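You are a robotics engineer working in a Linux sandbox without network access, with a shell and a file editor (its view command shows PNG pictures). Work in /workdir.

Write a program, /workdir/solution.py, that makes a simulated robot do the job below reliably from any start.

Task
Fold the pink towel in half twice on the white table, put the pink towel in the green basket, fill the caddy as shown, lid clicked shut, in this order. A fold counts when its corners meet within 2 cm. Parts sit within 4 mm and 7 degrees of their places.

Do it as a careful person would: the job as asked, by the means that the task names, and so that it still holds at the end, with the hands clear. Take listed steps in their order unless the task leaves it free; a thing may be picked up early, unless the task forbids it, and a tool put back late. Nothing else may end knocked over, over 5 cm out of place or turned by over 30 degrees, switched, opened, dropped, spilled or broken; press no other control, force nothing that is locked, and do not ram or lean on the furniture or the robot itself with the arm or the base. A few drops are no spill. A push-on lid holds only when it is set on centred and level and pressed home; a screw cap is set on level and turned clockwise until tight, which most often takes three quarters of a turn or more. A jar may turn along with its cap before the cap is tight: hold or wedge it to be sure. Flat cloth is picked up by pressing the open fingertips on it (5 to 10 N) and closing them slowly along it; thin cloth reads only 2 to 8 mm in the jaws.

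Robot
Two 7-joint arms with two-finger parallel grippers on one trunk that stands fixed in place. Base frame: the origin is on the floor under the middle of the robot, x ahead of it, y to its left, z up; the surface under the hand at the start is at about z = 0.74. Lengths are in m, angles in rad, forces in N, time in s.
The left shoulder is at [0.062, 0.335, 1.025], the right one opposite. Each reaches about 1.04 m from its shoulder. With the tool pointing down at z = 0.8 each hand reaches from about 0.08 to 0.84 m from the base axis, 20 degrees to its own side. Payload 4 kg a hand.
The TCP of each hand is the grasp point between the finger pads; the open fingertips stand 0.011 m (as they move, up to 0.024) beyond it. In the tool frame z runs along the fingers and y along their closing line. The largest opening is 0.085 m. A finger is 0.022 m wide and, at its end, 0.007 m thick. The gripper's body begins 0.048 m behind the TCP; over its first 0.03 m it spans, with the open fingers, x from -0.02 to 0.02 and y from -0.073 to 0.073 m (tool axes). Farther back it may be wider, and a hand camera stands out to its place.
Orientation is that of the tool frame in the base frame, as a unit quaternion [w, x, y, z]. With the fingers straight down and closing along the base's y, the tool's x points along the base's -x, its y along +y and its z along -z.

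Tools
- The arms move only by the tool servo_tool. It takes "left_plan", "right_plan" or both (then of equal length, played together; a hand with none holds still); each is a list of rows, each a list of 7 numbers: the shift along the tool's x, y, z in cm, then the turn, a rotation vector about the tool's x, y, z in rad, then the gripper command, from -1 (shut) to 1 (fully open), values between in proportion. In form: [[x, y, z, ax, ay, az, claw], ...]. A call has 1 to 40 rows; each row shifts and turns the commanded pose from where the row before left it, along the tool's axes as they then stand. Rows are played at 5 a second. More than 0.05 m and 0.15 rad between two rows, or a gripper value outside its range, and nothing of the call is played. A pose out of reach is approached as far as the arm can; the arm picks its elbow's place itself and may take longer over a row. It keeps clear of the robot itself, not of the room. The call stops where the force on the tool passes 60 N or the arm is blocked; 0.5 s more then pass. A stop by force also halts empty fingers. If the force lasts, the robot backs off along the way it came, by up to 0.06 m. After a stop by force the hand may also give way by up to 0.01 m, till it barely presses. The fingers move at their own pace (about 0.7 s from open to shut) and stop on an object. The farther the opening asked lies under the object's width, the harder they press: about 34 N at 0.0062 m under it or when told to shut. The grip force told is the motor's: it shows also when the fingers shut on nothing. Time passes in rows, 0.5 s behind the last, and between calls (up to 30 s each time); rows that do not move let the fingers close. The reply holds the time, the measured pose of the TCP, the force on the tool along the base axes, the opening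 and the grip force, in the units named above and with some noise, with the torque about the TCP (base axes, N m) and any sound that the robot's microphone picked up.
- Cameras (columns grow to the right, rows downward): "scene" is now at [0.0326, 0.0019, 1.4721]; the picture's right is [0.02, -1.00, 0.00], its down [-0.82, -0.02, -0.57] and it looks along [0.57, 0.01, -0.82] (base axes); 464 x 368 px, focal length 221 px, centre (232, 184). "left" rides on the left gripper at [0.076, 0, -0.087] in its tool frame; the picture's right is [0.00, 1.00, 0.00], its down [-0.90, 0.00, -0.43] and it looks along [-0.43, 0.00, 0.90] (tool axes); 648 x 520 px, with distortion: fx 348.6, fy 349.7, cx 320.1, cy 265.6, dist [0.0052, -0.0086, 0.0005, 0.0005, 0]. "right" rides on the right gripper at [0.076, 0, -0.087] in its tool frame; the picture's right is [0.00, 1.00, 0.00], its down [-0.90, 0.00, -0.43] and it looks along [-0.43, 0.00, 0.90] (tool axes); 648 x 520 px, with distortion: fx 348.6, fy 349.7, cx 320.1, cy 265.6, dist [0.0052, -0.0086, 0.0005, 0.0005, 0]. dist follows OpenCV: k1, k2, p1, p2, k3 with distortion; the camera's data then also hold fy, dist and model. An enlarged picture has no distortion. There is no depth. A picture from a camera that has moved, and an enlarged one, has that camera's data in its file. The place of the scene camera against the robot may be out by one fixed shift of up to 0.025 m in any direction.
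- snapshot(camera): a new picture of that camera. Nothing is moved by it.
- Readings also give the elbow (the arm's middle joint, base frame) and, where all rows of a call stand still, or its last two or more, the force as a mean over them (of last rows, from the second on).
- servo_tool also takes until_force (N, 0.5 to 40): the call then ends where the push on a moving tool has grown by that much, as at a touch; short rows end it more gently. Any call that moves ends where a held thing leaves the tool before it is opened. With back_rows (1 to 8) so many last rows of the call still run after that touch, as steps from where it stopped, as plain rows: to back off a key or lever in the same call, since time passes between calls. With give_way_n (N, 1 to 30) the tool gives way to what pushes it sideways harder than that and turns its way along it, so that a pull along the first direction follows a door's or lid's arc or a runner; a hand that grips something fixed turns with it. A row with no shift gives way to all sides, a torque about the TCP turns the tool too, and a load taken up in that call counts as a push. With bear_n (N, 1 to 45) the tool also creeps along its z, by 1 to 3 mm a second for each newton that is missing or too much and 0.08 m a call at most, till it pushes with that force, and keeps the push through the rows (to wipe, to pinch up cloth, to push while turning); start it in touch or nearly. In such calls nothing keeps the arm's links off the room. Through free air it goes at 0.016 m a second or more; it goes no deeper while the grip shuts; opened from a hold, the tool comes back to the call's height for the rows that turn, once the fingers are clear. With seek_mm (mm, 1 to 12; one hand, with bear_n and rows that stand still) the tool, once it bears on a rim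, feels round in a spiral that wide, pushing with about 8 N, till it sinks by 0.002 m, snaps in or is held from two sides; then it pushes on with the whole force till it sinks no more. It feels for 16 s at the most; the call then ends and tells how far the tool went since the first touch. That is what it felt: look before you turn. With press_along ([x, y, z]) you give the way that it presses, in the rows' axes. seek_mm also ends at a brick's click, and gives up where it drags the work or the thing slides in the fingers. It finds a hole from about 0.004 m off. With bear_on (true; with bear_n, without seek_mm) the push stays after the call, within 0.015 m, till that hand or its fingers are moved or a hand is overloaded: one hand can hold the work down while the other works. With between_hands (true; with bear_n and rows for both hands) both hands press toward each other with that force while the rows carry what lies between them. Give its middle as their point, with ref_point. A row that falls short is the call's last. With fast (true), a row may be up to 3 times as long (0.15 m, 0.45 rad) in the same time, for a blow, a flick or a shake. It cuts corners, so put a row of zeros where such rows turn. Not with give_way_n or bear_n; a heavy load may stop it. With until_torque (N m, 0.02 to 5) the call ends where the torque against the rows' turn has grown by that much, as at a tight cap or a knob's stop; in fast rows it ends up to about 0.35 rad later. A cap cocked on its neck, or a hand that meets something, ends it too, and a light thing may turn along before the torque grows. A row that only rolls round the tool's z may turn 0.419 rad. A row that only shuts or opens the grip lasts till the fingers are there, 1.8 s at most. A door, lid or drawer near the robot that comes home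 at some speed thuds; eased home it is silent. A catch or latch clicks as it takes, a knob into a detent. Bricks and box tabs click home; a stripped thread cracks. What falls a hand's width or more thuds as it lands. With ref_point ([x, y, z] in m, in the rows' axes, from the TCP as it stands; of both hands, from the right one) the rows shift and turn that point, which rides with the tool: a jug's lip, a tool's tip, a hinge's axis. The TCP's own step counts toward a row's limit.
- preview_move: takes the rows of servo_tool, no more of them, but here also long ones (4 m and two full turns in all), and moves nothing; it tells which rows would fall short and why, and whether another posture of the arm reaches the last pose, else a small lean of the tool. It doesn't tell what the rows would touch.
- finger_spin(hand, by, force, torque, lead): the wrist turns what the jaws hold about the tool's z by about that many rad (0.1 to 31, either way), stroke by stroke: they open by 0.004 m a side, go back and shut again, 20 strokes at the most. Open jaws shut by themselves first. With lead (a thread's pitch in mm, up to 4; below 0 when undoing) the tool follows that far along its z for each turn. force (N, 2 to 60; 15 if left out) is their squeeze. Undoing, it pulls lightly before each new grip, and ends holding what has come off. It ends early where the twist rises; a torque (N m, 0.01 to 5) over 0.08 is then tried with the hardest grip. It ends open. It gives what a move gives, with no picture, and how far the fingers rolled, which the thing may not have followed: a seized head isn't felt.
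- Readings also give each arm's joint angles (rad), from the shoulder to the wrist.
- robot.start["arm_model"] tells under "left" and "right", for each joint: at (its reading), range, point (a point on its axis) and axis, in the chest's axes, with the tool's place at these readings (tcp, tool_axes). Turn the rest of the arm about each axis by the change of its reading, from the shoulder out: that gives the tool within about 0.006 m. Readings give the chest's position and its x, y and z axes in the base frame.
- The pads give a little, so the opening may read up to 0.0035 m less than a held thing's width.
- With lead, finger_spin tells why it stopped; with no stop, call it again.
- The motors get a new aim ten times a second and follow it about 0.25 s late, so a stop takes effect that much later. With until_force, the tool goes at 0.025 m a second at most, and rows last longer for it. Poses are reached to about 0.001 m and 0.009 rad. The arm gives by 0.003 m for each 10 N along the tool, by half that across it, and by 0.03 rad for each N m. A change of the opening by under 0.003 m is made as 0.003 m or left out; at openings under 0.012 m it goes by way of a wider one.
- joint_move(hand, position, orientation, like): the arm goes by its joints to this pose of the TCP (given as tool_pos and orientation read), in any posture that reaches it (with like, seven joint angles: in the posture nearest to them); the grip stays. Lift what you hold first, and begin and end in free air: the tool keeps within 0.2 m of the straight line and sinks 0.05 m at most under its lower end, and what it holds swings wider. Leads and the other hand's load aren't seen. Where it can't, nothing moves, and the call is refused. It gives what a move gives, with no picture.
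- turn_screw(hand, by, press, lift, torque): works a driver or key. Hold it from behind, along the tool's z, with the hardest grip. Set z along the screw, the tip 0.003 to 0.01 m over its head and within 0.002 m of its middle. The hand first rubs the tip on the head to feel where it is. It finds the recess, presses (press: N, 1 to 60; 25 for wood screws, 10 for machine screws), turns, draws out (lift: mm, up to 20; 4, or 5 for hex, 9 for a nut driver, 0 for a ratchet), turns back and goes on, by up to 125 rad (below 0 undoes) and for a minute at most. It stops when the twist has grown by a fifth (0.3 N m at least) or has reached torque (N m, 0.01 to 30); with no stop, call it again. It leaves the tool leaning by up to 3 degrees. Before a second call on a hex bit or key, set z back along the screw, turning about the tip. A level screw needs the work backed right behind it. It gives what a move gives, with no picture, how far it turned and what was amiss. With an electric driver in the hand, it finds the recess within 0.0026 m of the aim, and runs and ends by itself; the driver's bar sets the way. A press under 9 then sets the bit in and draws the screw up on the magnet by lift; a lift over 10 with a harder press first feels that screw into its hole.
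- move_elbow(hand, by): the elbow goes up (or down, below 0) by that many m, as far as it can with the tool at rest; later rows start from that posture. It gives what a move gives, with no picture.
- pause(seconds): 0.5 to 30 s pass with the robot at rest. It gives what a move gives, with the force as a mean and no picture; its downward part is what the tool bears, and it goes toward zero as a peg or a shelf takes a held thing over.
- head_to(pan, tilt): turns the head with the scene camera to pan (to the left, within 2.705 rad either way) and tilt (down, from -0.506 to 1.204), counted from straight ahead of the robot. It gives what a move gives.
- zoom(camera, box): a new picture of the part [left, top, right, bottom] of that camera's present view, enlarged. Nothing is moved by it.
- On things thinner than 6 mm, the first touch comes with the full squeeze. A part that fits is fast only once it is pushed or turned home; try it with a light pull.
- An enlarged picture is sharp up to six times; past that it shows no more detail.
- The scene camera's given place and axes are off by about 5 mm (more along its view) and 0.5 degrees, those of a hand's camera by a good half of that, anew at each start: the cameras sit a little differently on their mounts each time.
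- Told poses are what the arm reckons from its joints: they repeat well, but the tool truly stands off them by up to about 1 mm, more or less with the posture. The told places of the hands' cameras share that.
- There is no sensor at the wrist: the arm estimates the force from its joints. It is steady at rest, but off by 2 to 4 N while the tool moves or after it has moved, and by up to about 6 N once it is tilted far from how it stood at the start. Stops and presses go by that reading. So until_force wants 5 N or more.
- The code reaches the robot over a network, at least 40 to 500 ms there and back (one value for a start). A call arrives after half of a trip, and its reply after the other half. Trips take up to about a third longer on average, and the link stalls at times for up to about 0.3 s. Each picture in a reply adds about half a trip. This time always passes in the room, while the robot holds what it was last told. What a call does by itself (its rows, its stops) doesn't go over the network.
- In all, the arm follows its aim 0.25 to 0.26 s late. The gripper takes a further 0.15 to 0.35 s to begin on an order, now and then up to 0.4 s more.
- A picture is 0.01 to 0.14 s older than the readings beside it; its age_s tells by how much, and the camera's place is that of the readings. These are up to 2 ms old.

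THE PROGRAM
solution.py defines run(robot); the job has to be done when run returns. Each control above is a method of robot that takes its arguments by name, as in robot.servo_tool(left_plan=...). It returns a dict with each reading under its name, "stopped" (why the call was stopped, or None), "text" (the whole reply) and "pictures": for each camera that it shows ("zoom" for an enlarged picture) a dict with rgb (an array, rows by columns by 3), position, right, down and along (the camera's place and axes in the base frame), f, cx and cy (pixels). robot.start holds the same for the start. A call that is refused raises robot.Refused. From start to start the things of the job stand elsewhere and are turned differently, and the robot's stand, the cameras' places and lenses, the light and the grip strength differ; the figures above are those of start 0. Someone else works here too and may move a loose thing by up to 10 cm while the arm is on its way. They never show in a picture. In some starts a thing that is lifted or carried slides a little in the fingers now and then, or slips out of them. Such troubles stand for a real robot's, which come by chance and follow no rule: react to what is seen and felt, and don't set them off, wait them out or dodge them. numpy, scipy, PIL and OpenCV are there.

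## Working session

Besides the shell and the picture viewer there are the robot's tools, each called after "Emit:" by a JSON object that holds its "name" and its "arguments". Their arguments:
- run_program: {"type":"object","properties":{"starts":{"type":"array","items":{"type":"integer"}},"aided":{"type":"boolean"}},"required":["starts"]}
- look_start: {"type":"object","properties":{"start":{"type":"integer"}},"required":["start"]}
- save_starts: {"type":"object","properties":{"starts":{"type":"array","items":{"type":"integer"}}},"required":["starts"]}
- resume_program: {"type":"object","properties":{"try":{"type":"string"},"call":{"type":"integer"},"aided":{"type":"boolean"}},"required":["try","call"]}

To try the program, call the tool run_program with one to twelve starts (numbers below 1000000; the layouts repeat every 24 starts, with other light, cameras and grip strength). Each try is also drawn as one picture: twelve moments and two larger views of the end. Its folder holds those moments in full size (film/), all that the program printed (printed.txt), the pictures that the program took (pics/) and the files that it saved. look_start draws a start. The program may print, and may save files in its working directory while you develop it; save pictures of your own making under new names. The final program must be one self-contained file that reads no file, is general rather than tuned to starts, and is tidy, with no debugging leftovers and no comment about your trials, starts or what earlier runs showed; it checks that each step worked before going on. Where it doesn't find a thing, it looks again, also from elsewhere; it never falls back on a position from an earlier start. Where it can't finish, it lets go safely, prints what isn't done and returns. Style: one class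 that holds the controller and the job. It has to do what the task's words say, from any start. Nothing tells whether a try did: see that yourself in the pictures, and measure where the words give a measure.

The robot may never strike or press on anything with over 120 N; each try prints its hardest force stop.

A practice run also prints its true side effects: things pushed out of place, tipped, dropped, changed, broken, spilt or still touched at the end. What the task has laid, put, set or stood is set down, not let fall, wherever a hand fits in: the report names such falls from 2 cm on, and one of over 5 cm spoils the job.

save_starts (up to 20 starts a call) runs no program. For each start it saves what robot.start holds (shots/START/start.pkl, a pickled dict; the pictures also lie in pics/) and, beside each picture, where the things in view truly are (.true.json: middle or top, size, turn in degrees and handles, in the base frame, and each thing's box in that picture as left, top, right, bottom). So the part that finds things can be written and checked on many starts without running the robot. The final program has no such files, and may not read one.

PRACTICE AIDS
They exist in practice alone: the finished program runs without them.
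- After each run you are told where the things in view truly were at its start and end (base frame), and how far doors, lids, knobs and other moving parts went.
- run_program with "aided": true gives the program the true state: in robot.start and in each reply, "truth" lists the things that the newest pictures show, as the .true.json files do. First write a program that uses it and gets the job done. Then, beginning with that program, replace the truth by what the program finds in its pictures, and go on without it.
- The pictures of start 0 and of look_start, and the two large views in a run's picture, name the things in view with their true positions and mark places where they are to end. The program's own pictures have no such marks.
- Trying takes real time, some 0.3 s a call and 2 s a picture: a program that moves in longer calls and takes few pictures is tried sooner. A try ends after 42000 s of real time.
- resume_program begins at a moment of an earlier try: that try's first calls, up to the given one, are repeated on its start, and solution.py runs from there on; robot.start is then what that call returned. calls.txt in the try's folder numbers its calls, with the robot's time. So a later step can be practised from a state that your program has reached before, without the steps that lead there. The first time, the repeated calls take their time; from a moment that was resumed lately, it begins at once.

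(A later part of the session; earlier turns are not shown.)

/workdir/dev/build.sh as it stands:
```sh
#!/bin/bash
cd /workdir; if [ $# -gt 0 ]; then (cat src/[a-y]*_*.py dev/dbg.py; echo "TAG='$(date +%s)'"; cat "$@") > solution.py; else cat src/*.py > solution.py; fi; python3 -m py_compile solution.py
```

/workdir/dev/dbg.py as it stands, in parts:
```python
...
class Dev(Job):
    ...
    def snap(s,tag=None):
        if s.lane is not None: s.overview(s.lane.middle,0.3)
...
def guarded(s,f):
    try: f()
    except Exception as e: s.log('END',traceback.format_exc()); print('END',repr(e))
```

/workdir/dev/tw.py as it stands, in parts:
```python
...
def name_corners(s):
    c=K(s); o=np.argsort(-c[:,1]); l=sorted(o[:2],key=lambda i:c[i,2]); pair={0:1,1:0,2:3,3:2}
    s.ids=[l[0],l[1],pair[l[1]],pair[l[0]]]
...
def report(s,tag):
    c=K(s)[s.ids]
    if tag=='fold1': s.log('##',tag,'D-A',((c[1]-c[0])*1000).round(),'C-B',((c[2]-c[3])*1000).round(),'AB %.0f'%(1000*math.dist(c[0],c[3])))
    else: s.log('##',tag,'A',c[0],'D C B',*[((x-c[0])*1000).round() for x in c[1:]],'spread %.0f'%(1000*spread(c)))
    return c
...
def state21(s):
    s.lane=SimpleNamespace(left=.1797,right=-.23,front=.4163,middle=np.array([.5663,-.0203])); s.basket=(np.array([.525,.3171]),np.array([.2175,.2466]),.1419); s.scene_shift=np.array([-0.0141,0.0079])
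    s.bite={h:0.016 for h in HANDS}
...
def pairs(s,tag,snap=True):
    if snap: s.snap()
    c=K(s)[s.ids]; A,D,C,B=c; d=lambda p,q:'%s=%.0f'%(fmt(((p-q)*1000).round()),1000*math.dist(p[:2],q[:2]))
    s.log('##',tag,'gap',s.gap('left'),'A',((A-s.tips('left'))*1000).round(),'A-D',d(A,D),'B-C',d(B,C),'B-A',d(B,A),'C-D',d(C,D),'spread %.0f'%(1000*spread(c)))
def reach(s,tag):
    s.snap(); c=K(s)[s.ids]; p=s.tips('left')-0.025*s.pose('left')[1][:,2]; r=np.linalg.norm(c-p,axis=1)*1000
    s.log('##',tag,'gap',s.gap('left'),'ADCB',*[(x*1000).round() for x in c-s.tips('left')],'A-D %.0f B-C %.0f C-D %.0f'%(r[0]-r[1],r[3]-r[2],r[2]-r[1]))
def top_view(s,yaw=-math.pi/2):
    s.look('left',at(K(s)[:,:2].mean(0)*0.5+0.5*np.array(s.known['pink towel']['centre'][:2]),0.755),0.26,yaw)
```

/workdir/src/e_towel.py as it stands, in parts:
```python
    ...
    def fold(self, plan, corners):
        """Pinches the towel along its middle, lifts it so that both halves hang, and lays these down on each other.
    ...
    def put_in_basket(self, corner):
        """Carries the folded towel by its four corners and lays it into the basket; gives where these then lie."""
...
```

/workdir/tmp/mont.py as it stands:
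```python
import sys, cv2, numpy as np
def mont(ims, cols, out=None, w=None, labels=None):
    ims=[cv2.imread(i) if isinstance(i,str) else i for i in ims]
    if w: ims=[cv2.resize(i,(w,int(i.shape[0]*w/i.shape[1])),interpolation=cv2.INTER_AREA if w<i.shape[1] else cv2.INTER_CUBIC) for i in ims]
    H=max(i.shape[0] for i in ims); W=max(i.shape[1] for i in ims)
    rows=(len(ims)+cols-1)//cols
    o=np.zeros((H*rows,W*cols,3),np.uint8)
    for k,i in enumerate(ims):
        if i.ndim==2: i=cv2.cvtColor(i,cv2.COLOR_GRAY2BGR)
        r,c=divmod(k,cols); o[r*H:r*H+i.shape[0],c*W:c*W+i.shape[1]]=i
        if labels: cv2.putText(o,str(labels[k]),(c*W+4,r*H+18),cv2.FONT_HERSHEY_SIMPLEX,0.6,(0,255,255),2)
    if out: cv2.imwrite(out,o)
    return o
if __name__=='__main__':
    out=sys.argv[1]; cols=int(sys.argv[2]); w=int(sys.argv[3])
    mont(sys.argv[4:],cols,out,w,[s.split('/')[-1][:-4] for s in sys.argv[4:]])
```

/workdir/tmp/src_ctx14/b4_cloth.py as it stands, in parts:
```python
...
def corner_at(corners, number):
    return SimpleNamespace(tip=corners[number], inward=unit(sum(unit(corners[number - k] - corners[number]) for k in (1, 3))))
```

View /workdir/tmp/a.png

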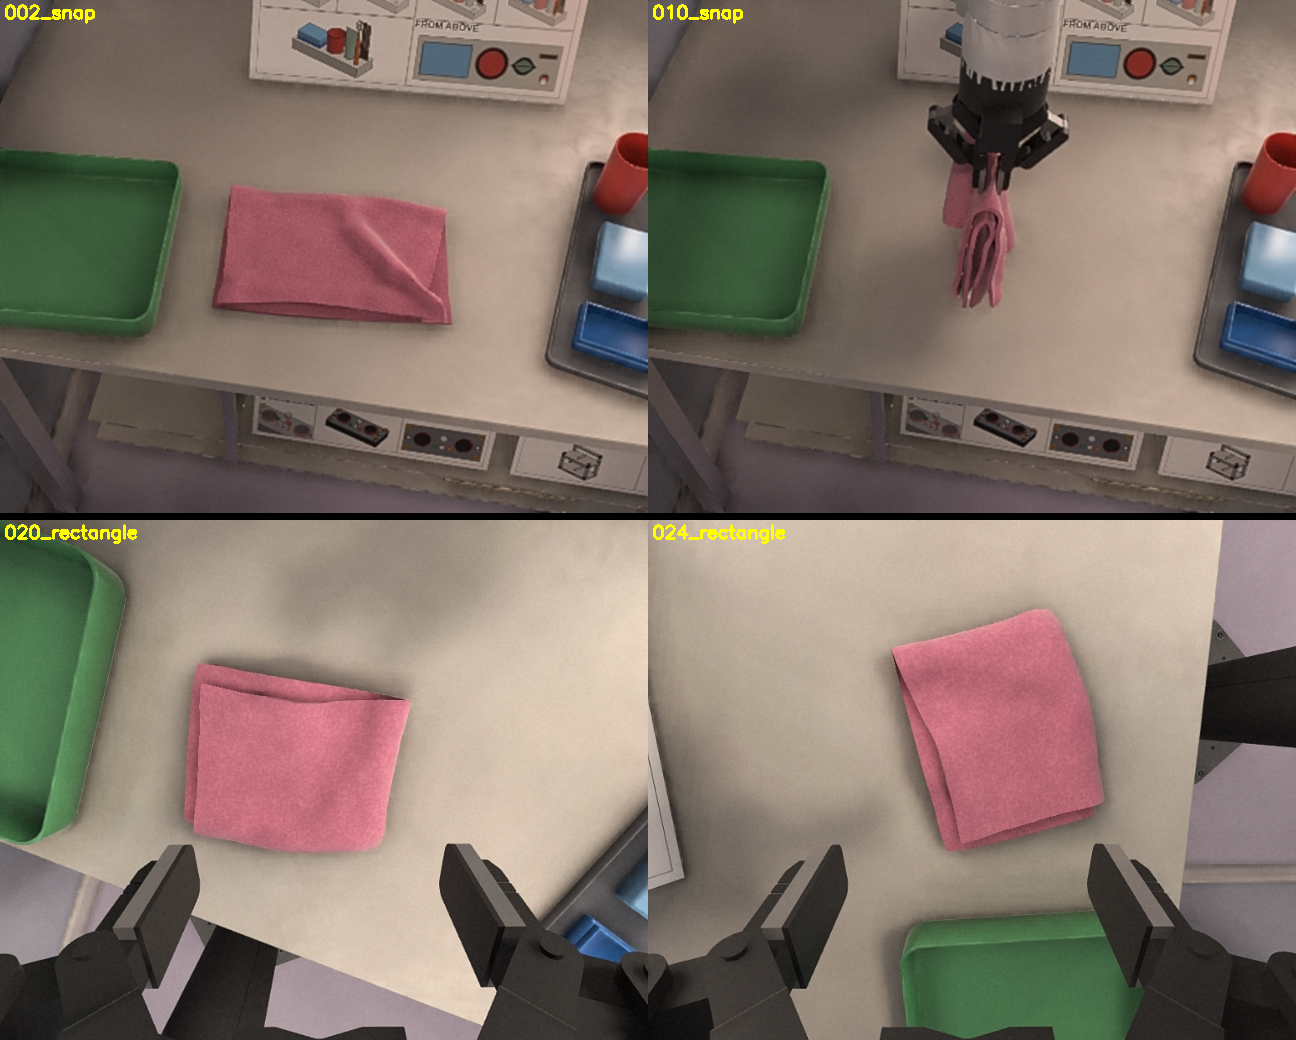

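```bash
cd /workdir; cat > dev/t6.py <<'E'
def run(robot):
    s=Dev(robot); state21(s); s.snap(); name_corners(s); report(s,'fold1')
    plan=SimpleNamespace(meeting=((3,),(2,)),hands={'left':(ASIDE,math.pi/2)},grab='two layers',lead=0.0,hanging=0.105,drag=-math.pi,leans=(1.55,1.55,1.5,1.3,1.0,0.8),end=(0.1,0.0),
        shape=SimpleNamespace(size=np.array([0.125,0.17]),level=0.754,slack=0.4))
    lay=s.lay_down
    def lay2(plan):
        reach(s,'hang'); lay(plan)
    s.lay_down=lay2
    def go():
        corners=np.array([[0.4785,0.1116],[0.4761,-0.1484],[0.6511,-0.15],[0.6534,0.11]])
        try: corners=s.fold(plan,corners)
        finally: pairs(s,'fold2',False)
        carry=s.carry; n=[0]
        def carry2(w,*a):
            pairs(s,'pinched'); carry(w[:3],*a); pairs(s,'carried'); carry(w[3:],*a); pairs(s,'down')
        s.carry=carry2
        c=s.put_in_basket(corner_at(corners,2)); top_view(s,0.0); pairs(s,'basket',False)
    guarded(s,go)
ASIDE=0.01
E
dev/build.sh dev/tw.py dev/t6.py && echo ok; sed -n 130,135p runs/068_start21/calls.txt | cut -c1-150
```

```text
ok
130 335.4 s snapshot
131 343.2 s joint_move
132 344.2 s servo_tool
133 344.6 s snapshot
134 350.7 s joint_move
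135 352.4 s servo_tool
```

Emit:
{"name": "resume_program", "arguments": {"try": "068_start21", "call": 133, "aided": true}}

```text
start 21: the program ran to its end; ended at 462 s after 43 calls; force stops 0; side effects: none; picture: runs/070_start21/film.png
truly, at the start (base frame, m): pink towel middle [0.563, -0.029, 0.757], its own corners [[0.592, -0.018, 0.743], [0.5, 0.065, 0.744], [0.497, -0.156, 0.743], [0.674, -0.138, 0.745]], 43% lying open; white table top [0.78, -0.31, 0.74], turned -90.0 degrees; green basket top [0.527, 0.315, 0.744], turned -82.0 degrees; wash caddy middle [0.687, 0.014, 0.758], turned 101.0 degrees; blue soap dish middle [0.465, -0.299, 0.754], turned -89.0 degrees; yellow soap middle [0.466, -0.412, 0.757], turned -89.0 degrees; red tooth mug middle [0.679, -0.319, 0.788], turned 158.0 degrees; toothpaste tube middle [0.52, -0.183, 0.802], turned 123.0 degrees; wooden comb middle [0.614, -0.412, 0.819], turned -89.0 degrees; orange toothbrush middle [0.668, -0.427, 0.833], turned -89.0 degrees; soap dish lid middle [0.578, -0.326, 0.755], turned 76.0 degrees; green basket middle [0.527, 0.315, 0.76], turned -82.0 degrees; grey toiletries tray middle [0.56, -0.353, 0.762], turned -89.0 degrees
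truly, at the end (base frame, m): pink towel middle [0.526, 0.339, 0.761], its own corners [[0.541, 0.283, 0.747], [0.595, 0.272, 0.755], [0.607, 0.285, 0.75], [0.6, 0.272, 0.748]], 25% lying open; white table top [0.78, -0.31, 0.74], turned -90.0 degrees; green basket top [0.527, 0.315, 0.744], turned -82.0 degrees; wash caddy middle [0.487, -0.687, 0.758], turned -90.0 degrees; blue soap dish middle [0.465, -0.299, 0.754], turned -89.0 degrees; yellow soap middle [0.466, -0.412, 0.757], turned -89.0 degrees; red tooth mug middle [0.679, -0.319, 0.788], turned 158.0 degrees; toothpaste tube middle [0.633, -0.613, 0.802], turned 90.0 degrees; wooden comb middle [0.614, -0.412, 0.819], turned -89.0 degrees; orange toothbrush middle [0.668, -0.427, 0.833], turned -89.0 degrees; soap dish lid middle [0.578, -0.326, 0.755], turned 76.0 degrees; green basket middle [0.527, 0.315, 0.76], turned -82.0 degrees; grey toiletries tray middle [0.56, -0.353, 0.762], turned -89.0 degrees
```

```bash
cd /workdir; cut -c1-260 runs/070_start21/log.txt | grep -v TOWEL; ls runs/070_start21/my/*.png; python3 tmp/mont.py tmp/a.png 3 520 $(ls runs/070_start21/my/*.png | tail -n +2)
```

```text
[2 345s r6]  ## fold1 D-A [5 -8 4] C-B [0 -9 12] AB 255
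[8 362s r217]   gather (0.0101) ([0.5755 -0.0199 0.7464])
[8 362s r217]  take_corners gaps (0.0101) bite (0) shift [-0.0141 0.0079]
[9 365s r282]  carry (0.0097) ([0.5728 -0.0175 0.8748])
[10 365s r290]  ## hang gap 0.0097 ADCB [58 4 -111] [67 9 -100] [68 -46 -96] [63 -16 -108] A-D 6 B-C 2 C-D 4
[11 370s r363]  carry (0.0084) ([0.672 -0.0307 0.8733])
[13 379s r520]  carry (0.008) ([0.5162 -0.0306 0.7554])
[23 413s r667]  rectangle ([0.5021 0.0578] [0.5062 -0.1122] [0.6311 -0.1092] [0.6271 0.0608]) sides [0.125 0.17 0.125 0.17]
[23 413s r667]  ## fold2 gap 0.0853 A [42 -99 -172] A-D [14 10 -6]=17 B-C [22 -58 0]=62 B-A [-9 -10 -3]=13 C-D [-17 58 -9]=60 spread 62
[23 413s r667]  put_in_basket <tip=[0.6311 -0.1092] inward=[-0.7239 0.6899]>
[28 426s r746]    > servo_tool stopped in row 8 (left hand): the force on the tool changed by as much as was asked; the commanded pose now li
[31 434s r919]    gather (0.0155) ([0.5921 -0.0712 0.7528])
[31 434s r919]   take_corners gaps (0.0155) bite (0.055) shift [-0.0141 0.0079]
[32 434s r928]   ## pinched gap 0.0155 A [42 -23 4] A-D [21 8 -18]=22 B-C [35 -46 11]=58 B-A [-15 -18 -5]=23 C-D [-29 36 -34]=46 spread 58
[33 441s r1032]   carry (0.0145) ([0.4759 0.3683 0.9453])
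[34 441s r1038]   ## carried gap 0.0145 A [43 -21 3] A-D [17 7 -19]=18 B-C [42 -34 6]=54 B-A [-12 -15 -16]=19 C-D [-37 26 -41]=45 spread 57
[35 444s r1085]   carry (0.0145) ([0.5638 0.301 0.7601])
[36 444s r1092]   ## down gap 0.0145 A [43 -21 4] A-D [18 7 -18]=19 B-C [43 -35 8]=55 B-A [-12 -17 -10]=21 C-D [-37 25 -36]=45 spread 58
[36 444s r1092]   let_go left
[43 461s r1239]  ## basket gap 0.0853 A [87 -23 -151] A-D [12 13 -5]=18 B-C [59 -11 1]=60 B-A [-7 -13 -2]=15 C-D [-54 11 -8]=55 spread 66
runs/070_start21/my/002_snap.png
runs/070_start21/my/010_snap.png
runs/070_start21/my/019_rectangle.png
runs/070_start21/my/023_rectangle.png
runs/070_start21/my/032_snap.png
runs/070_start21/my/034_snap.png
runs/070_start21/my/036_snap.png
runs/070_start21/my/043_top_view.png
```

View /workdir/tmp/a.png

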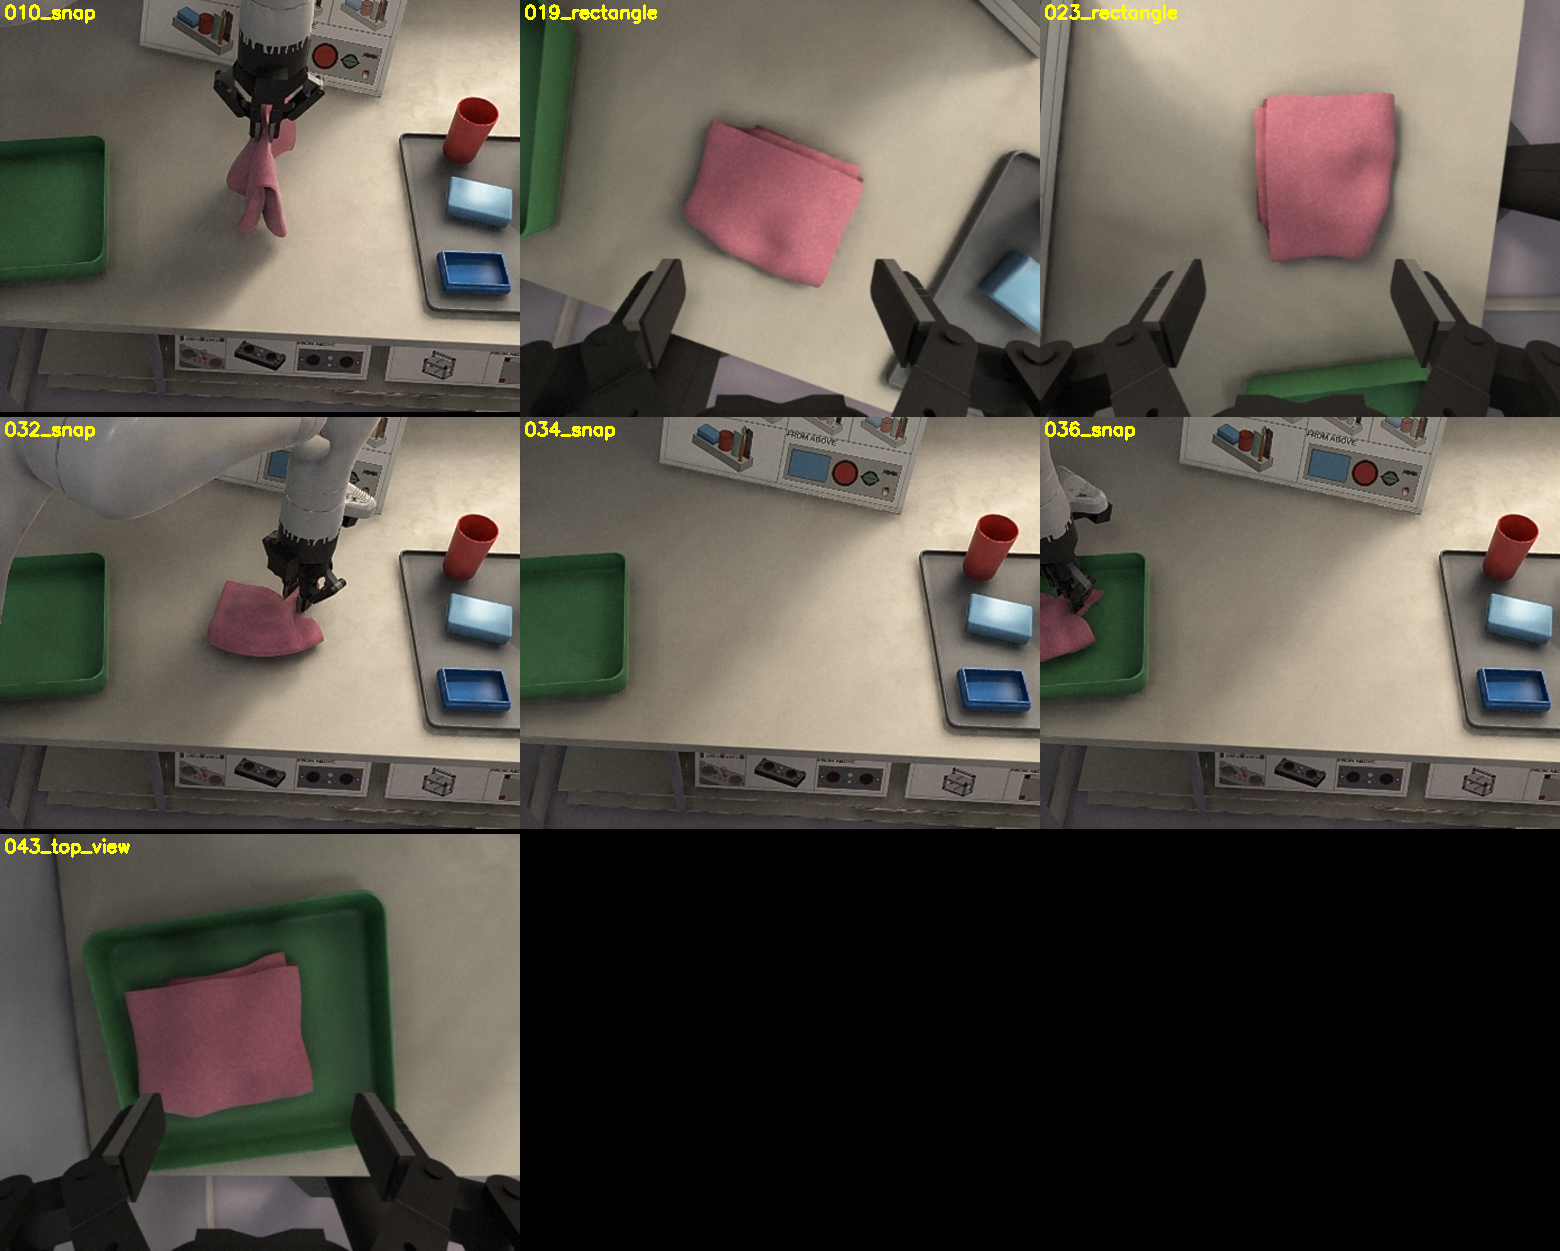

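```bash
cd /workdir; wc -l src/* dev/*; cat src/a_head.py src/b2_things.py
```

```text
    75 src/a_head.py
    38 src/b1_view.py
   130 src/b2_things.py
   300 src/b3_see.py
   110 src/b4_cloth.py
   182 src/c_motion.py
    92 src/d_look.py
   393 src/e_towel.py
   322 src/f_parts.py
    35 src/g_whole.py
     2 src/z_run.py
     2 dev/build.sh
    49 dev/cl.py
    28 dev/cl2.py
    86 dev/dbg.py
    48 dev/dr.py
    16 dev/dr2.py
    32 dev/e1.py
    30 dev/e2.py
    33 dev/e3.py
    63 dev/e4.py
    31 dev/e5.py
    83 dev/e6.py
    27 dev/e7.py
    12 dev/e8.py
    25 dev/e9.py
    76 dev/f1.py
    32 dev/f2.py
    51 dev/flip.py
    24 dev/g1.py
    39 dev/g2.py
    19 dev/h1.py
    23 dev/h10.py
    13 dev/h11.py
    19 dev/h2.py
    39 dev/h3.py
     8 dev/h4.py
    35 dev/h5.py
    14 dev/h6.py
    36 dev/h7.py
    42 dev/h8.py
     6 dev/h9.py
    52 dev/lib.py
     2 dev/mk.sh
    50 dev/ov.py
    29 dev/rel.py
    10 dev/t1.py
    20 dev/t2.py
     3 dev/t3.py
    20 dev/t4.py
    15 dev/t5.py
    19 dev/t6.py
    70 dev/tw.py
     1 dev/var.py
  3011 total
"""Folds the pink towel twice, puts it into the green basket and fills the wash caddy."""
import itertools
import math
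import re
from types import SimpleNamespace

import cv2
import numpy as np
from scipy import ndimage, optimize
from scipy.spatial.transform import Rotation

HANDS = ("left", "right")
OTHER = {"left": "right", "right": "left"}
SIDE = {"left": 1.0, "right": -1.0}
UP = np.array([0.0, 0.0, 1.0])

# The robot.
FULL_OPENING = 0.085
WRIST_TO_TCP = 0.3095
UPPER_ARM = 0.4208
FOREARM = 0.3143
WRIST_SPAN = (0.25, 0.715)
WRIST_BEND = 1.98
WRIST_ROLL = 2.85
CAMERA_PLACE = np.array([0.076, 0.0, -0.087])
TRAVEL_Z = 0.99


def unit(v):
    v = np.asarray(v, float)
    return v / max(np.linalg.norm(v), 1e-12)


def wrap(angle, period=2 * math.pi):
    return (angle + period / 2) % period - period / 2


def heading(v):
    return math.atan2(v[1], v[0])


def way(angle):
    return np.array([math.cos(angle), math.sin(angle)])


def across(v):
    return np.array([-v[1], v[0]])


def at(xy, z):
    return np.array([xy[0], xy[1], z], float)


def turn(vector):
    return Rotation.from_rotvec(vector).as_matrix()


def turn_vector(matrix):
    return Rotation.from_matrix(matrix).as_rotvec()


def tool_axes(yaw, lean=(0.0, 0.0)):
    """A downward tool whose camera stands out towards yaw; lean swings the fingers that way (rad)."""
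    return turn([lean[1], -lean[0], 0]) @ turn([0, 0, yaw]) @ np.diag([1.0, -1.0, -1.0])


def yaw_and_lean(axes):
    lean = unit(axes[:2, 2]) * math.acos(np.clip(-axes[2, 2], -1, 1))
    return heading((turn([-lean[1], lean[0], 0]) @ axes)[:, 0]), lean


def claw(opening):
    return float(np.clip(2 * opening / FULL_OPENING - 1, -1, 1))


def loft(rings):
    """Points round a convex body, from rings of (height, half length, half width, corner radius)."""
    angles = np.radians([quarter + step for quarter in (0, 90, 180, 270) for step in (0, 15, 30, 45, 60, 75, 90)])
    signs = np.repeat([[1, 1], [-1, 1], [-1, -1], [1, -1]], 7, axis=0)
    return np.vstack([np.column_stack([signs * [x - r, y - r] + r * np.column_stack([np.cos(angles), np.sin(angles)]),
                                       np.full(len(angles), z)]) for z, x, y, r in rings])


def rounded_box(x, y, height, r):
    edge = [(0, r), (0.3 * r, 0.3 * r), (r, 0)]
    return loft([(z, x - inset, y - inset, r - inset) for rise, inset in edge for z in (rise, height - rise)])


def skin(thing):
    """Points close together all round a thing."""
    return np.vstack([np.linspace(piece, np.roll(piece, -1, 0), 12).reshape(-1, 3) for piece in thing.pieces])


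def caddy_edges():
    """The edges of the caddy's top: points, the way from the top over the edge, and whether a hole lies there."""
    found = []
    for middle, half, hole in (((0, 0), CADDY[:2] / 2, 0), (PARTS["dish"].place, (0.0435, 0.0292), 0),
                               (PARTS["comb"].place, (0.0152, 0.0042), 1)):
        for side in (np.array([1, 0]), np.array([0, 1]), np.array([-1, 0]), np.array([0, -1])):
            length = abs(across(side) @ half) - 0.002
            for s in np.linspace(-length, length, int(length / (0.0015 if hole else 0.003)) + 1):
                found.append([*(middle + side * half + s * across(side)), CADDY[2], *(-side if hole else side), hole])
    for key, radius in (("mug", 0.0266), ("tube", 0.0162), ("brush", 0.0081)):
        for angle in np.linspace(0, 2 * math.pi, 14 + int(700 * radius), endpoint=False):
            found.append([*(PARTS[key].place + radius * way(angle)), CADDY[2], *-way(angle), 1])
    found = np.array(found)
    return found[:, :3], np.column_stack([found[:, 3:5], np.zeros(len(found))]), found[:, 5] > 0


# Colours: the range of hue (degrees) and of saturation.
COLOURS = {"blue": (205, 226, 0.50, 2), "light blue": (172, 217, 0.17, 0.52), "yellow": (38, 66, 0.24, 2),
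           "red": (-8, 10, 0.38, 2), "green": (95, 175, 0.22, 2), "brown": (7, 30, 0.22, 0.66),
           "orange": (14, 46, 0.36, 2), "pink": (-42, -7, 0.2, 0.7), "mint": (92, 178, 0.125, 2)}

# The parts in the leaflet's order, each in its own frame with the origin under its foot. pieces: convex bodies;
# core: points inside its coloured portion; cover: the share of its outline that has its colour; turns: the turns that
# leave it the same (0: all); place: where it goes in the caddy's frame; rim and seat: the heights over the table at
# which its foot goes in and comes to rest; grip: the height of the fingertips over its foot, and its width there;
# facing: the camera's heading against it; nestle: the side of its hole against which it is stood, if it can't stand.
PARTS = {
    "dish": SimpleNamespace(
        name="soap dish", colour="blue", cover=1.0, turns=2, place=np.array([-0.0717, 0.0]),
        rim=0.036, seat=0.030, grip=0.0085, width=0.056, facing=0.0, nestle=0,
        pieces=[np.vstack([rounded_box(0.0422, 0.0277, 0.0135, 0.003), loft([(0.0195, 0.0394, 0.0249, 0.001)])])],
        core=[(x, y, 0.012) for x in (-0.036, -0.012, 0.012, 0.036) for y in (-0.022, 0, 0.022)]),
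    "soap": SimpleNamespace(
        name="soap", colour="yellow", cover=1.0, turns=2, place=np.array([-0.0717, 0.0]),
        rim=0.0495, seat=0.034, grip=0.0165, width=0.04, facing=0.0, nestle=0,
        pieces=[rounded_box(0.034, 0.02, 0.027, 0.006)],
        core=[(x, y, 0.018) for x in (-0.029, 0, 0.029) for y in (-0.016, 0, 0.016)]),
    "lid": SimpleNamespace(
        name="lid", colour="light blue", cover=1.0, turns=2, place=np.array([-0.0717, 0.0]),
        rim=0.0495, seat=0.044, grip=0.005, width=0.056, facing=0.0, nestle=0,
        pieces=[rounded_box(0.0425, 0.028, 0.023, 0.0035)],
        core=[(x, y, 0.018) for x in (-0.037, -0.012, 0.012, 0.037) for y in (-0.023, 0, 0.023)]),
    "mug": SimpleNamespace(
        name="mug", colour="red", cover=1.0, turns=0, place=np.array([0.0092, 0.0]),
        rim=0.036, seat=0.006, grip=0.055, width=0.056, facing=0.0, nestle=0,
        pieces=[loft([(z, r, r, r) for z, r in ((0, 0.022), (0.003, 0.0245), (0.088, 0.0285))])],
        core=[(*(0.021 * way(k * math.pi / 3)), z) for k in range(6) for z in (0.012, 0.078)]),
    "tube": SimpleNamespace(
        name="toothpaste", colour="mint", cover=0.36, turns=2, place=np.array([0.0642, 0.0]),
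        rim=0.036, seat=0.006, grip=0.092, width=0.011, facing=0.0, nestle=0,
        pieces=[loft([(0, 0.0135, 0.0118, 0.011), (0.002, 0.015, 0.0132, 0.0125), (0.022, 0.015, 0.0132, 0.0125),
                      (0.043, 0.016, 0.0122, 0.0122), (0.061, 0.0175, 0.0104, 0.0104), (0.124, 0.0225, 0.001, 0.001)])],
        core=[(*(0.011 * way(k * math.pi / 2)), z) for k in range(4) for z in (0.008, 0.052)]
        + [(x, 0, 0.121) for x in (-0.018, -0.006, 0.006, 0.018)]),
    "comb": SimpleNamespace(
        name="comb", colour="brown", cover=0.8, turns=1, place=np.array([0.103, 0.020]),
        rim=0.036, seat=0.006, grip=0.117, width=0.006, facing=math.pi, nestle=1,
        pieces=[rounded_box(0.014, 0.003, 0.15, 0.002)],
        core=[(x, 0, z) for x in (-0.01, 0, 0.01) for z in (0.045, 0.08, 0.11, 0.143)]),
    "brush": SimpleNamespace(
        name="toothbrush", colour="orange", cover=0.9, turns=1, place=np.array([0.1033, -0.018]),
        rim=0.036, seat=0.006, grip=0.146, width=0.011, facing=math.pi / 2, nestle=-1,
        pieces=[loft([(z, r, r, r) for z, r in ((0, 0.004), (0.004, 0.0065), (0.092, 0.0065), (0.126, 0.0028))]),
                loft([(z, 0.0028, 0.0028, 0.0028) for z in (0.126, 0.151)]),
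                rounded_box(0.0054, 0.0028, 0.027, 0.002) + [0, 0, 0.151]],
        core=[(0, 0, z) for z in (0.05, 0.065, 0.08, 0.095, 0.11, 0.13, 0.145)]),
}
THINGS = {**PARTS, "caddy": SimpleNamespace(name="caddy", turns=2, grip=0.008, width=0.078, facing=0.0,
                                            pieces=[rounded_box(0.124, 0.039, 0.036, 0.001)])}
TABLE_Z = 0.74
TRAY_Z = 0.744
TRAY = np.array([0.24, 0.30])
DISH_ON_TRAY = np.array([-0.054, -0.095])
RIM_Z = 0.78
CLOTH_Z = 0.744
TOWEL = np.array([0.338, 0.258])
CADDY = np.array([0.248, 0.078, 0.036])
CADDY_EDGES = caddy_edges()

# Ways to take a corner of the towel: how far from its tip, with what opening and how leant the fingers come down,
# how deep and how hard, the height under which they have to get, how far they then ease off, the height at which its
# outline lies, and the range of the gap between the shut fingers.
ACROSS = {"depth": 0.738, "force": 14, "ceiling": 0.77, "ease": 0.0, "level": CLOTH_Z, "gaps": (0.0013, 0.03),
          "leans": {"left": 0.15, "right": 0.15}}
GRABS = {name: SimpleNamespace(**{**ACROSS, **values}) for name, values in {
    "first": {"bite": 0.02, "width": 0.045, "depth": 0.7405, "leans": {"left": 0.0}},
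    "top": {"bite": 0.04, "width": 0.036, "depth": 0.744, "force": 6, "ceiling": 0.82, "ease": 0.002,
            "gaps": (0.0013, 0.0062), "leans": {"left": 0.0}},
    "single": {"bite": 0.016, "width": 0.058},
    "one layer": {"bite": 0.0, "width": 0.045, "gaps": (0.002, 0.03), "leans": {"left": 0.0, "right": 0.0}},
    "two layers": {"bite": 0.0, "width": 0.06, "gaps": (0.008, 0.03), "leans": {"left": 0.0}},
    "stack": {"bite": 0.055, "width": 0.078, "ceiling": 0.79, "gaps": (0.013, 0.04), "leans": {"left": 0.0}}}.items()}
LANE_MARGINS = (0.042, 0.022)
HELD_GAP = 0.0013
HANGING_LENGTH = 0.405

# The towel's shapes: the size along x and y, the height of the outline, and by what share it may miss a rectangle.
OPEN = SimpleNamespace(size=TOWEL, level=CLOTH_Z, slack=0.11)
HALVED = SimpleNamespace(size=np.array([0.175, 0.26]), level=0.747, slack=0.1)
QUARTERED = SimpleNamespace(size=np.array([0.17, 0.125]), level=0.754, slack=0.25)

# The folds. meeting: the corners of the half that ends on top, and those that come under them; hands: how far to the
# side each one pinches, and where its camera faces; lead and skew: how far the pinch is shifted and turned, since the
# lower layers fall behind round the bend in which they are laid down; hanging: how far the halves hang down; drag,
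# lean and end: the heading in which they are laid, how the hands lean and where they stop; shape: the result.
FOLDS = (
    SimpleNamespace(meeting=((2, 3), (0, 1)), hands={"left": (-0.085, -math.pi / 2), "right": (0.085, math.pi / 2)},
                    grab="one layer", lead=0.0, hanging=0.155, drag=math.pi, leans=(1.55, 1.55, 1.55, 1.3, 0.9, 0.7),
                    end=(0.08, 0.0), shape=HALVED),
    SimpleNamespace(meeting=((2,), (3,)), hands={"left": (-0.05, -math.pi / 2)},
                    grab="two layers", lead=0.0, hanging=0.105, drag=math.pi / 2, leans=(1.55, 1.55, 1.5, 1.3, 1.0, 0.8),
                    end=(0.125, 0.04), shape=QUARTERED))
```

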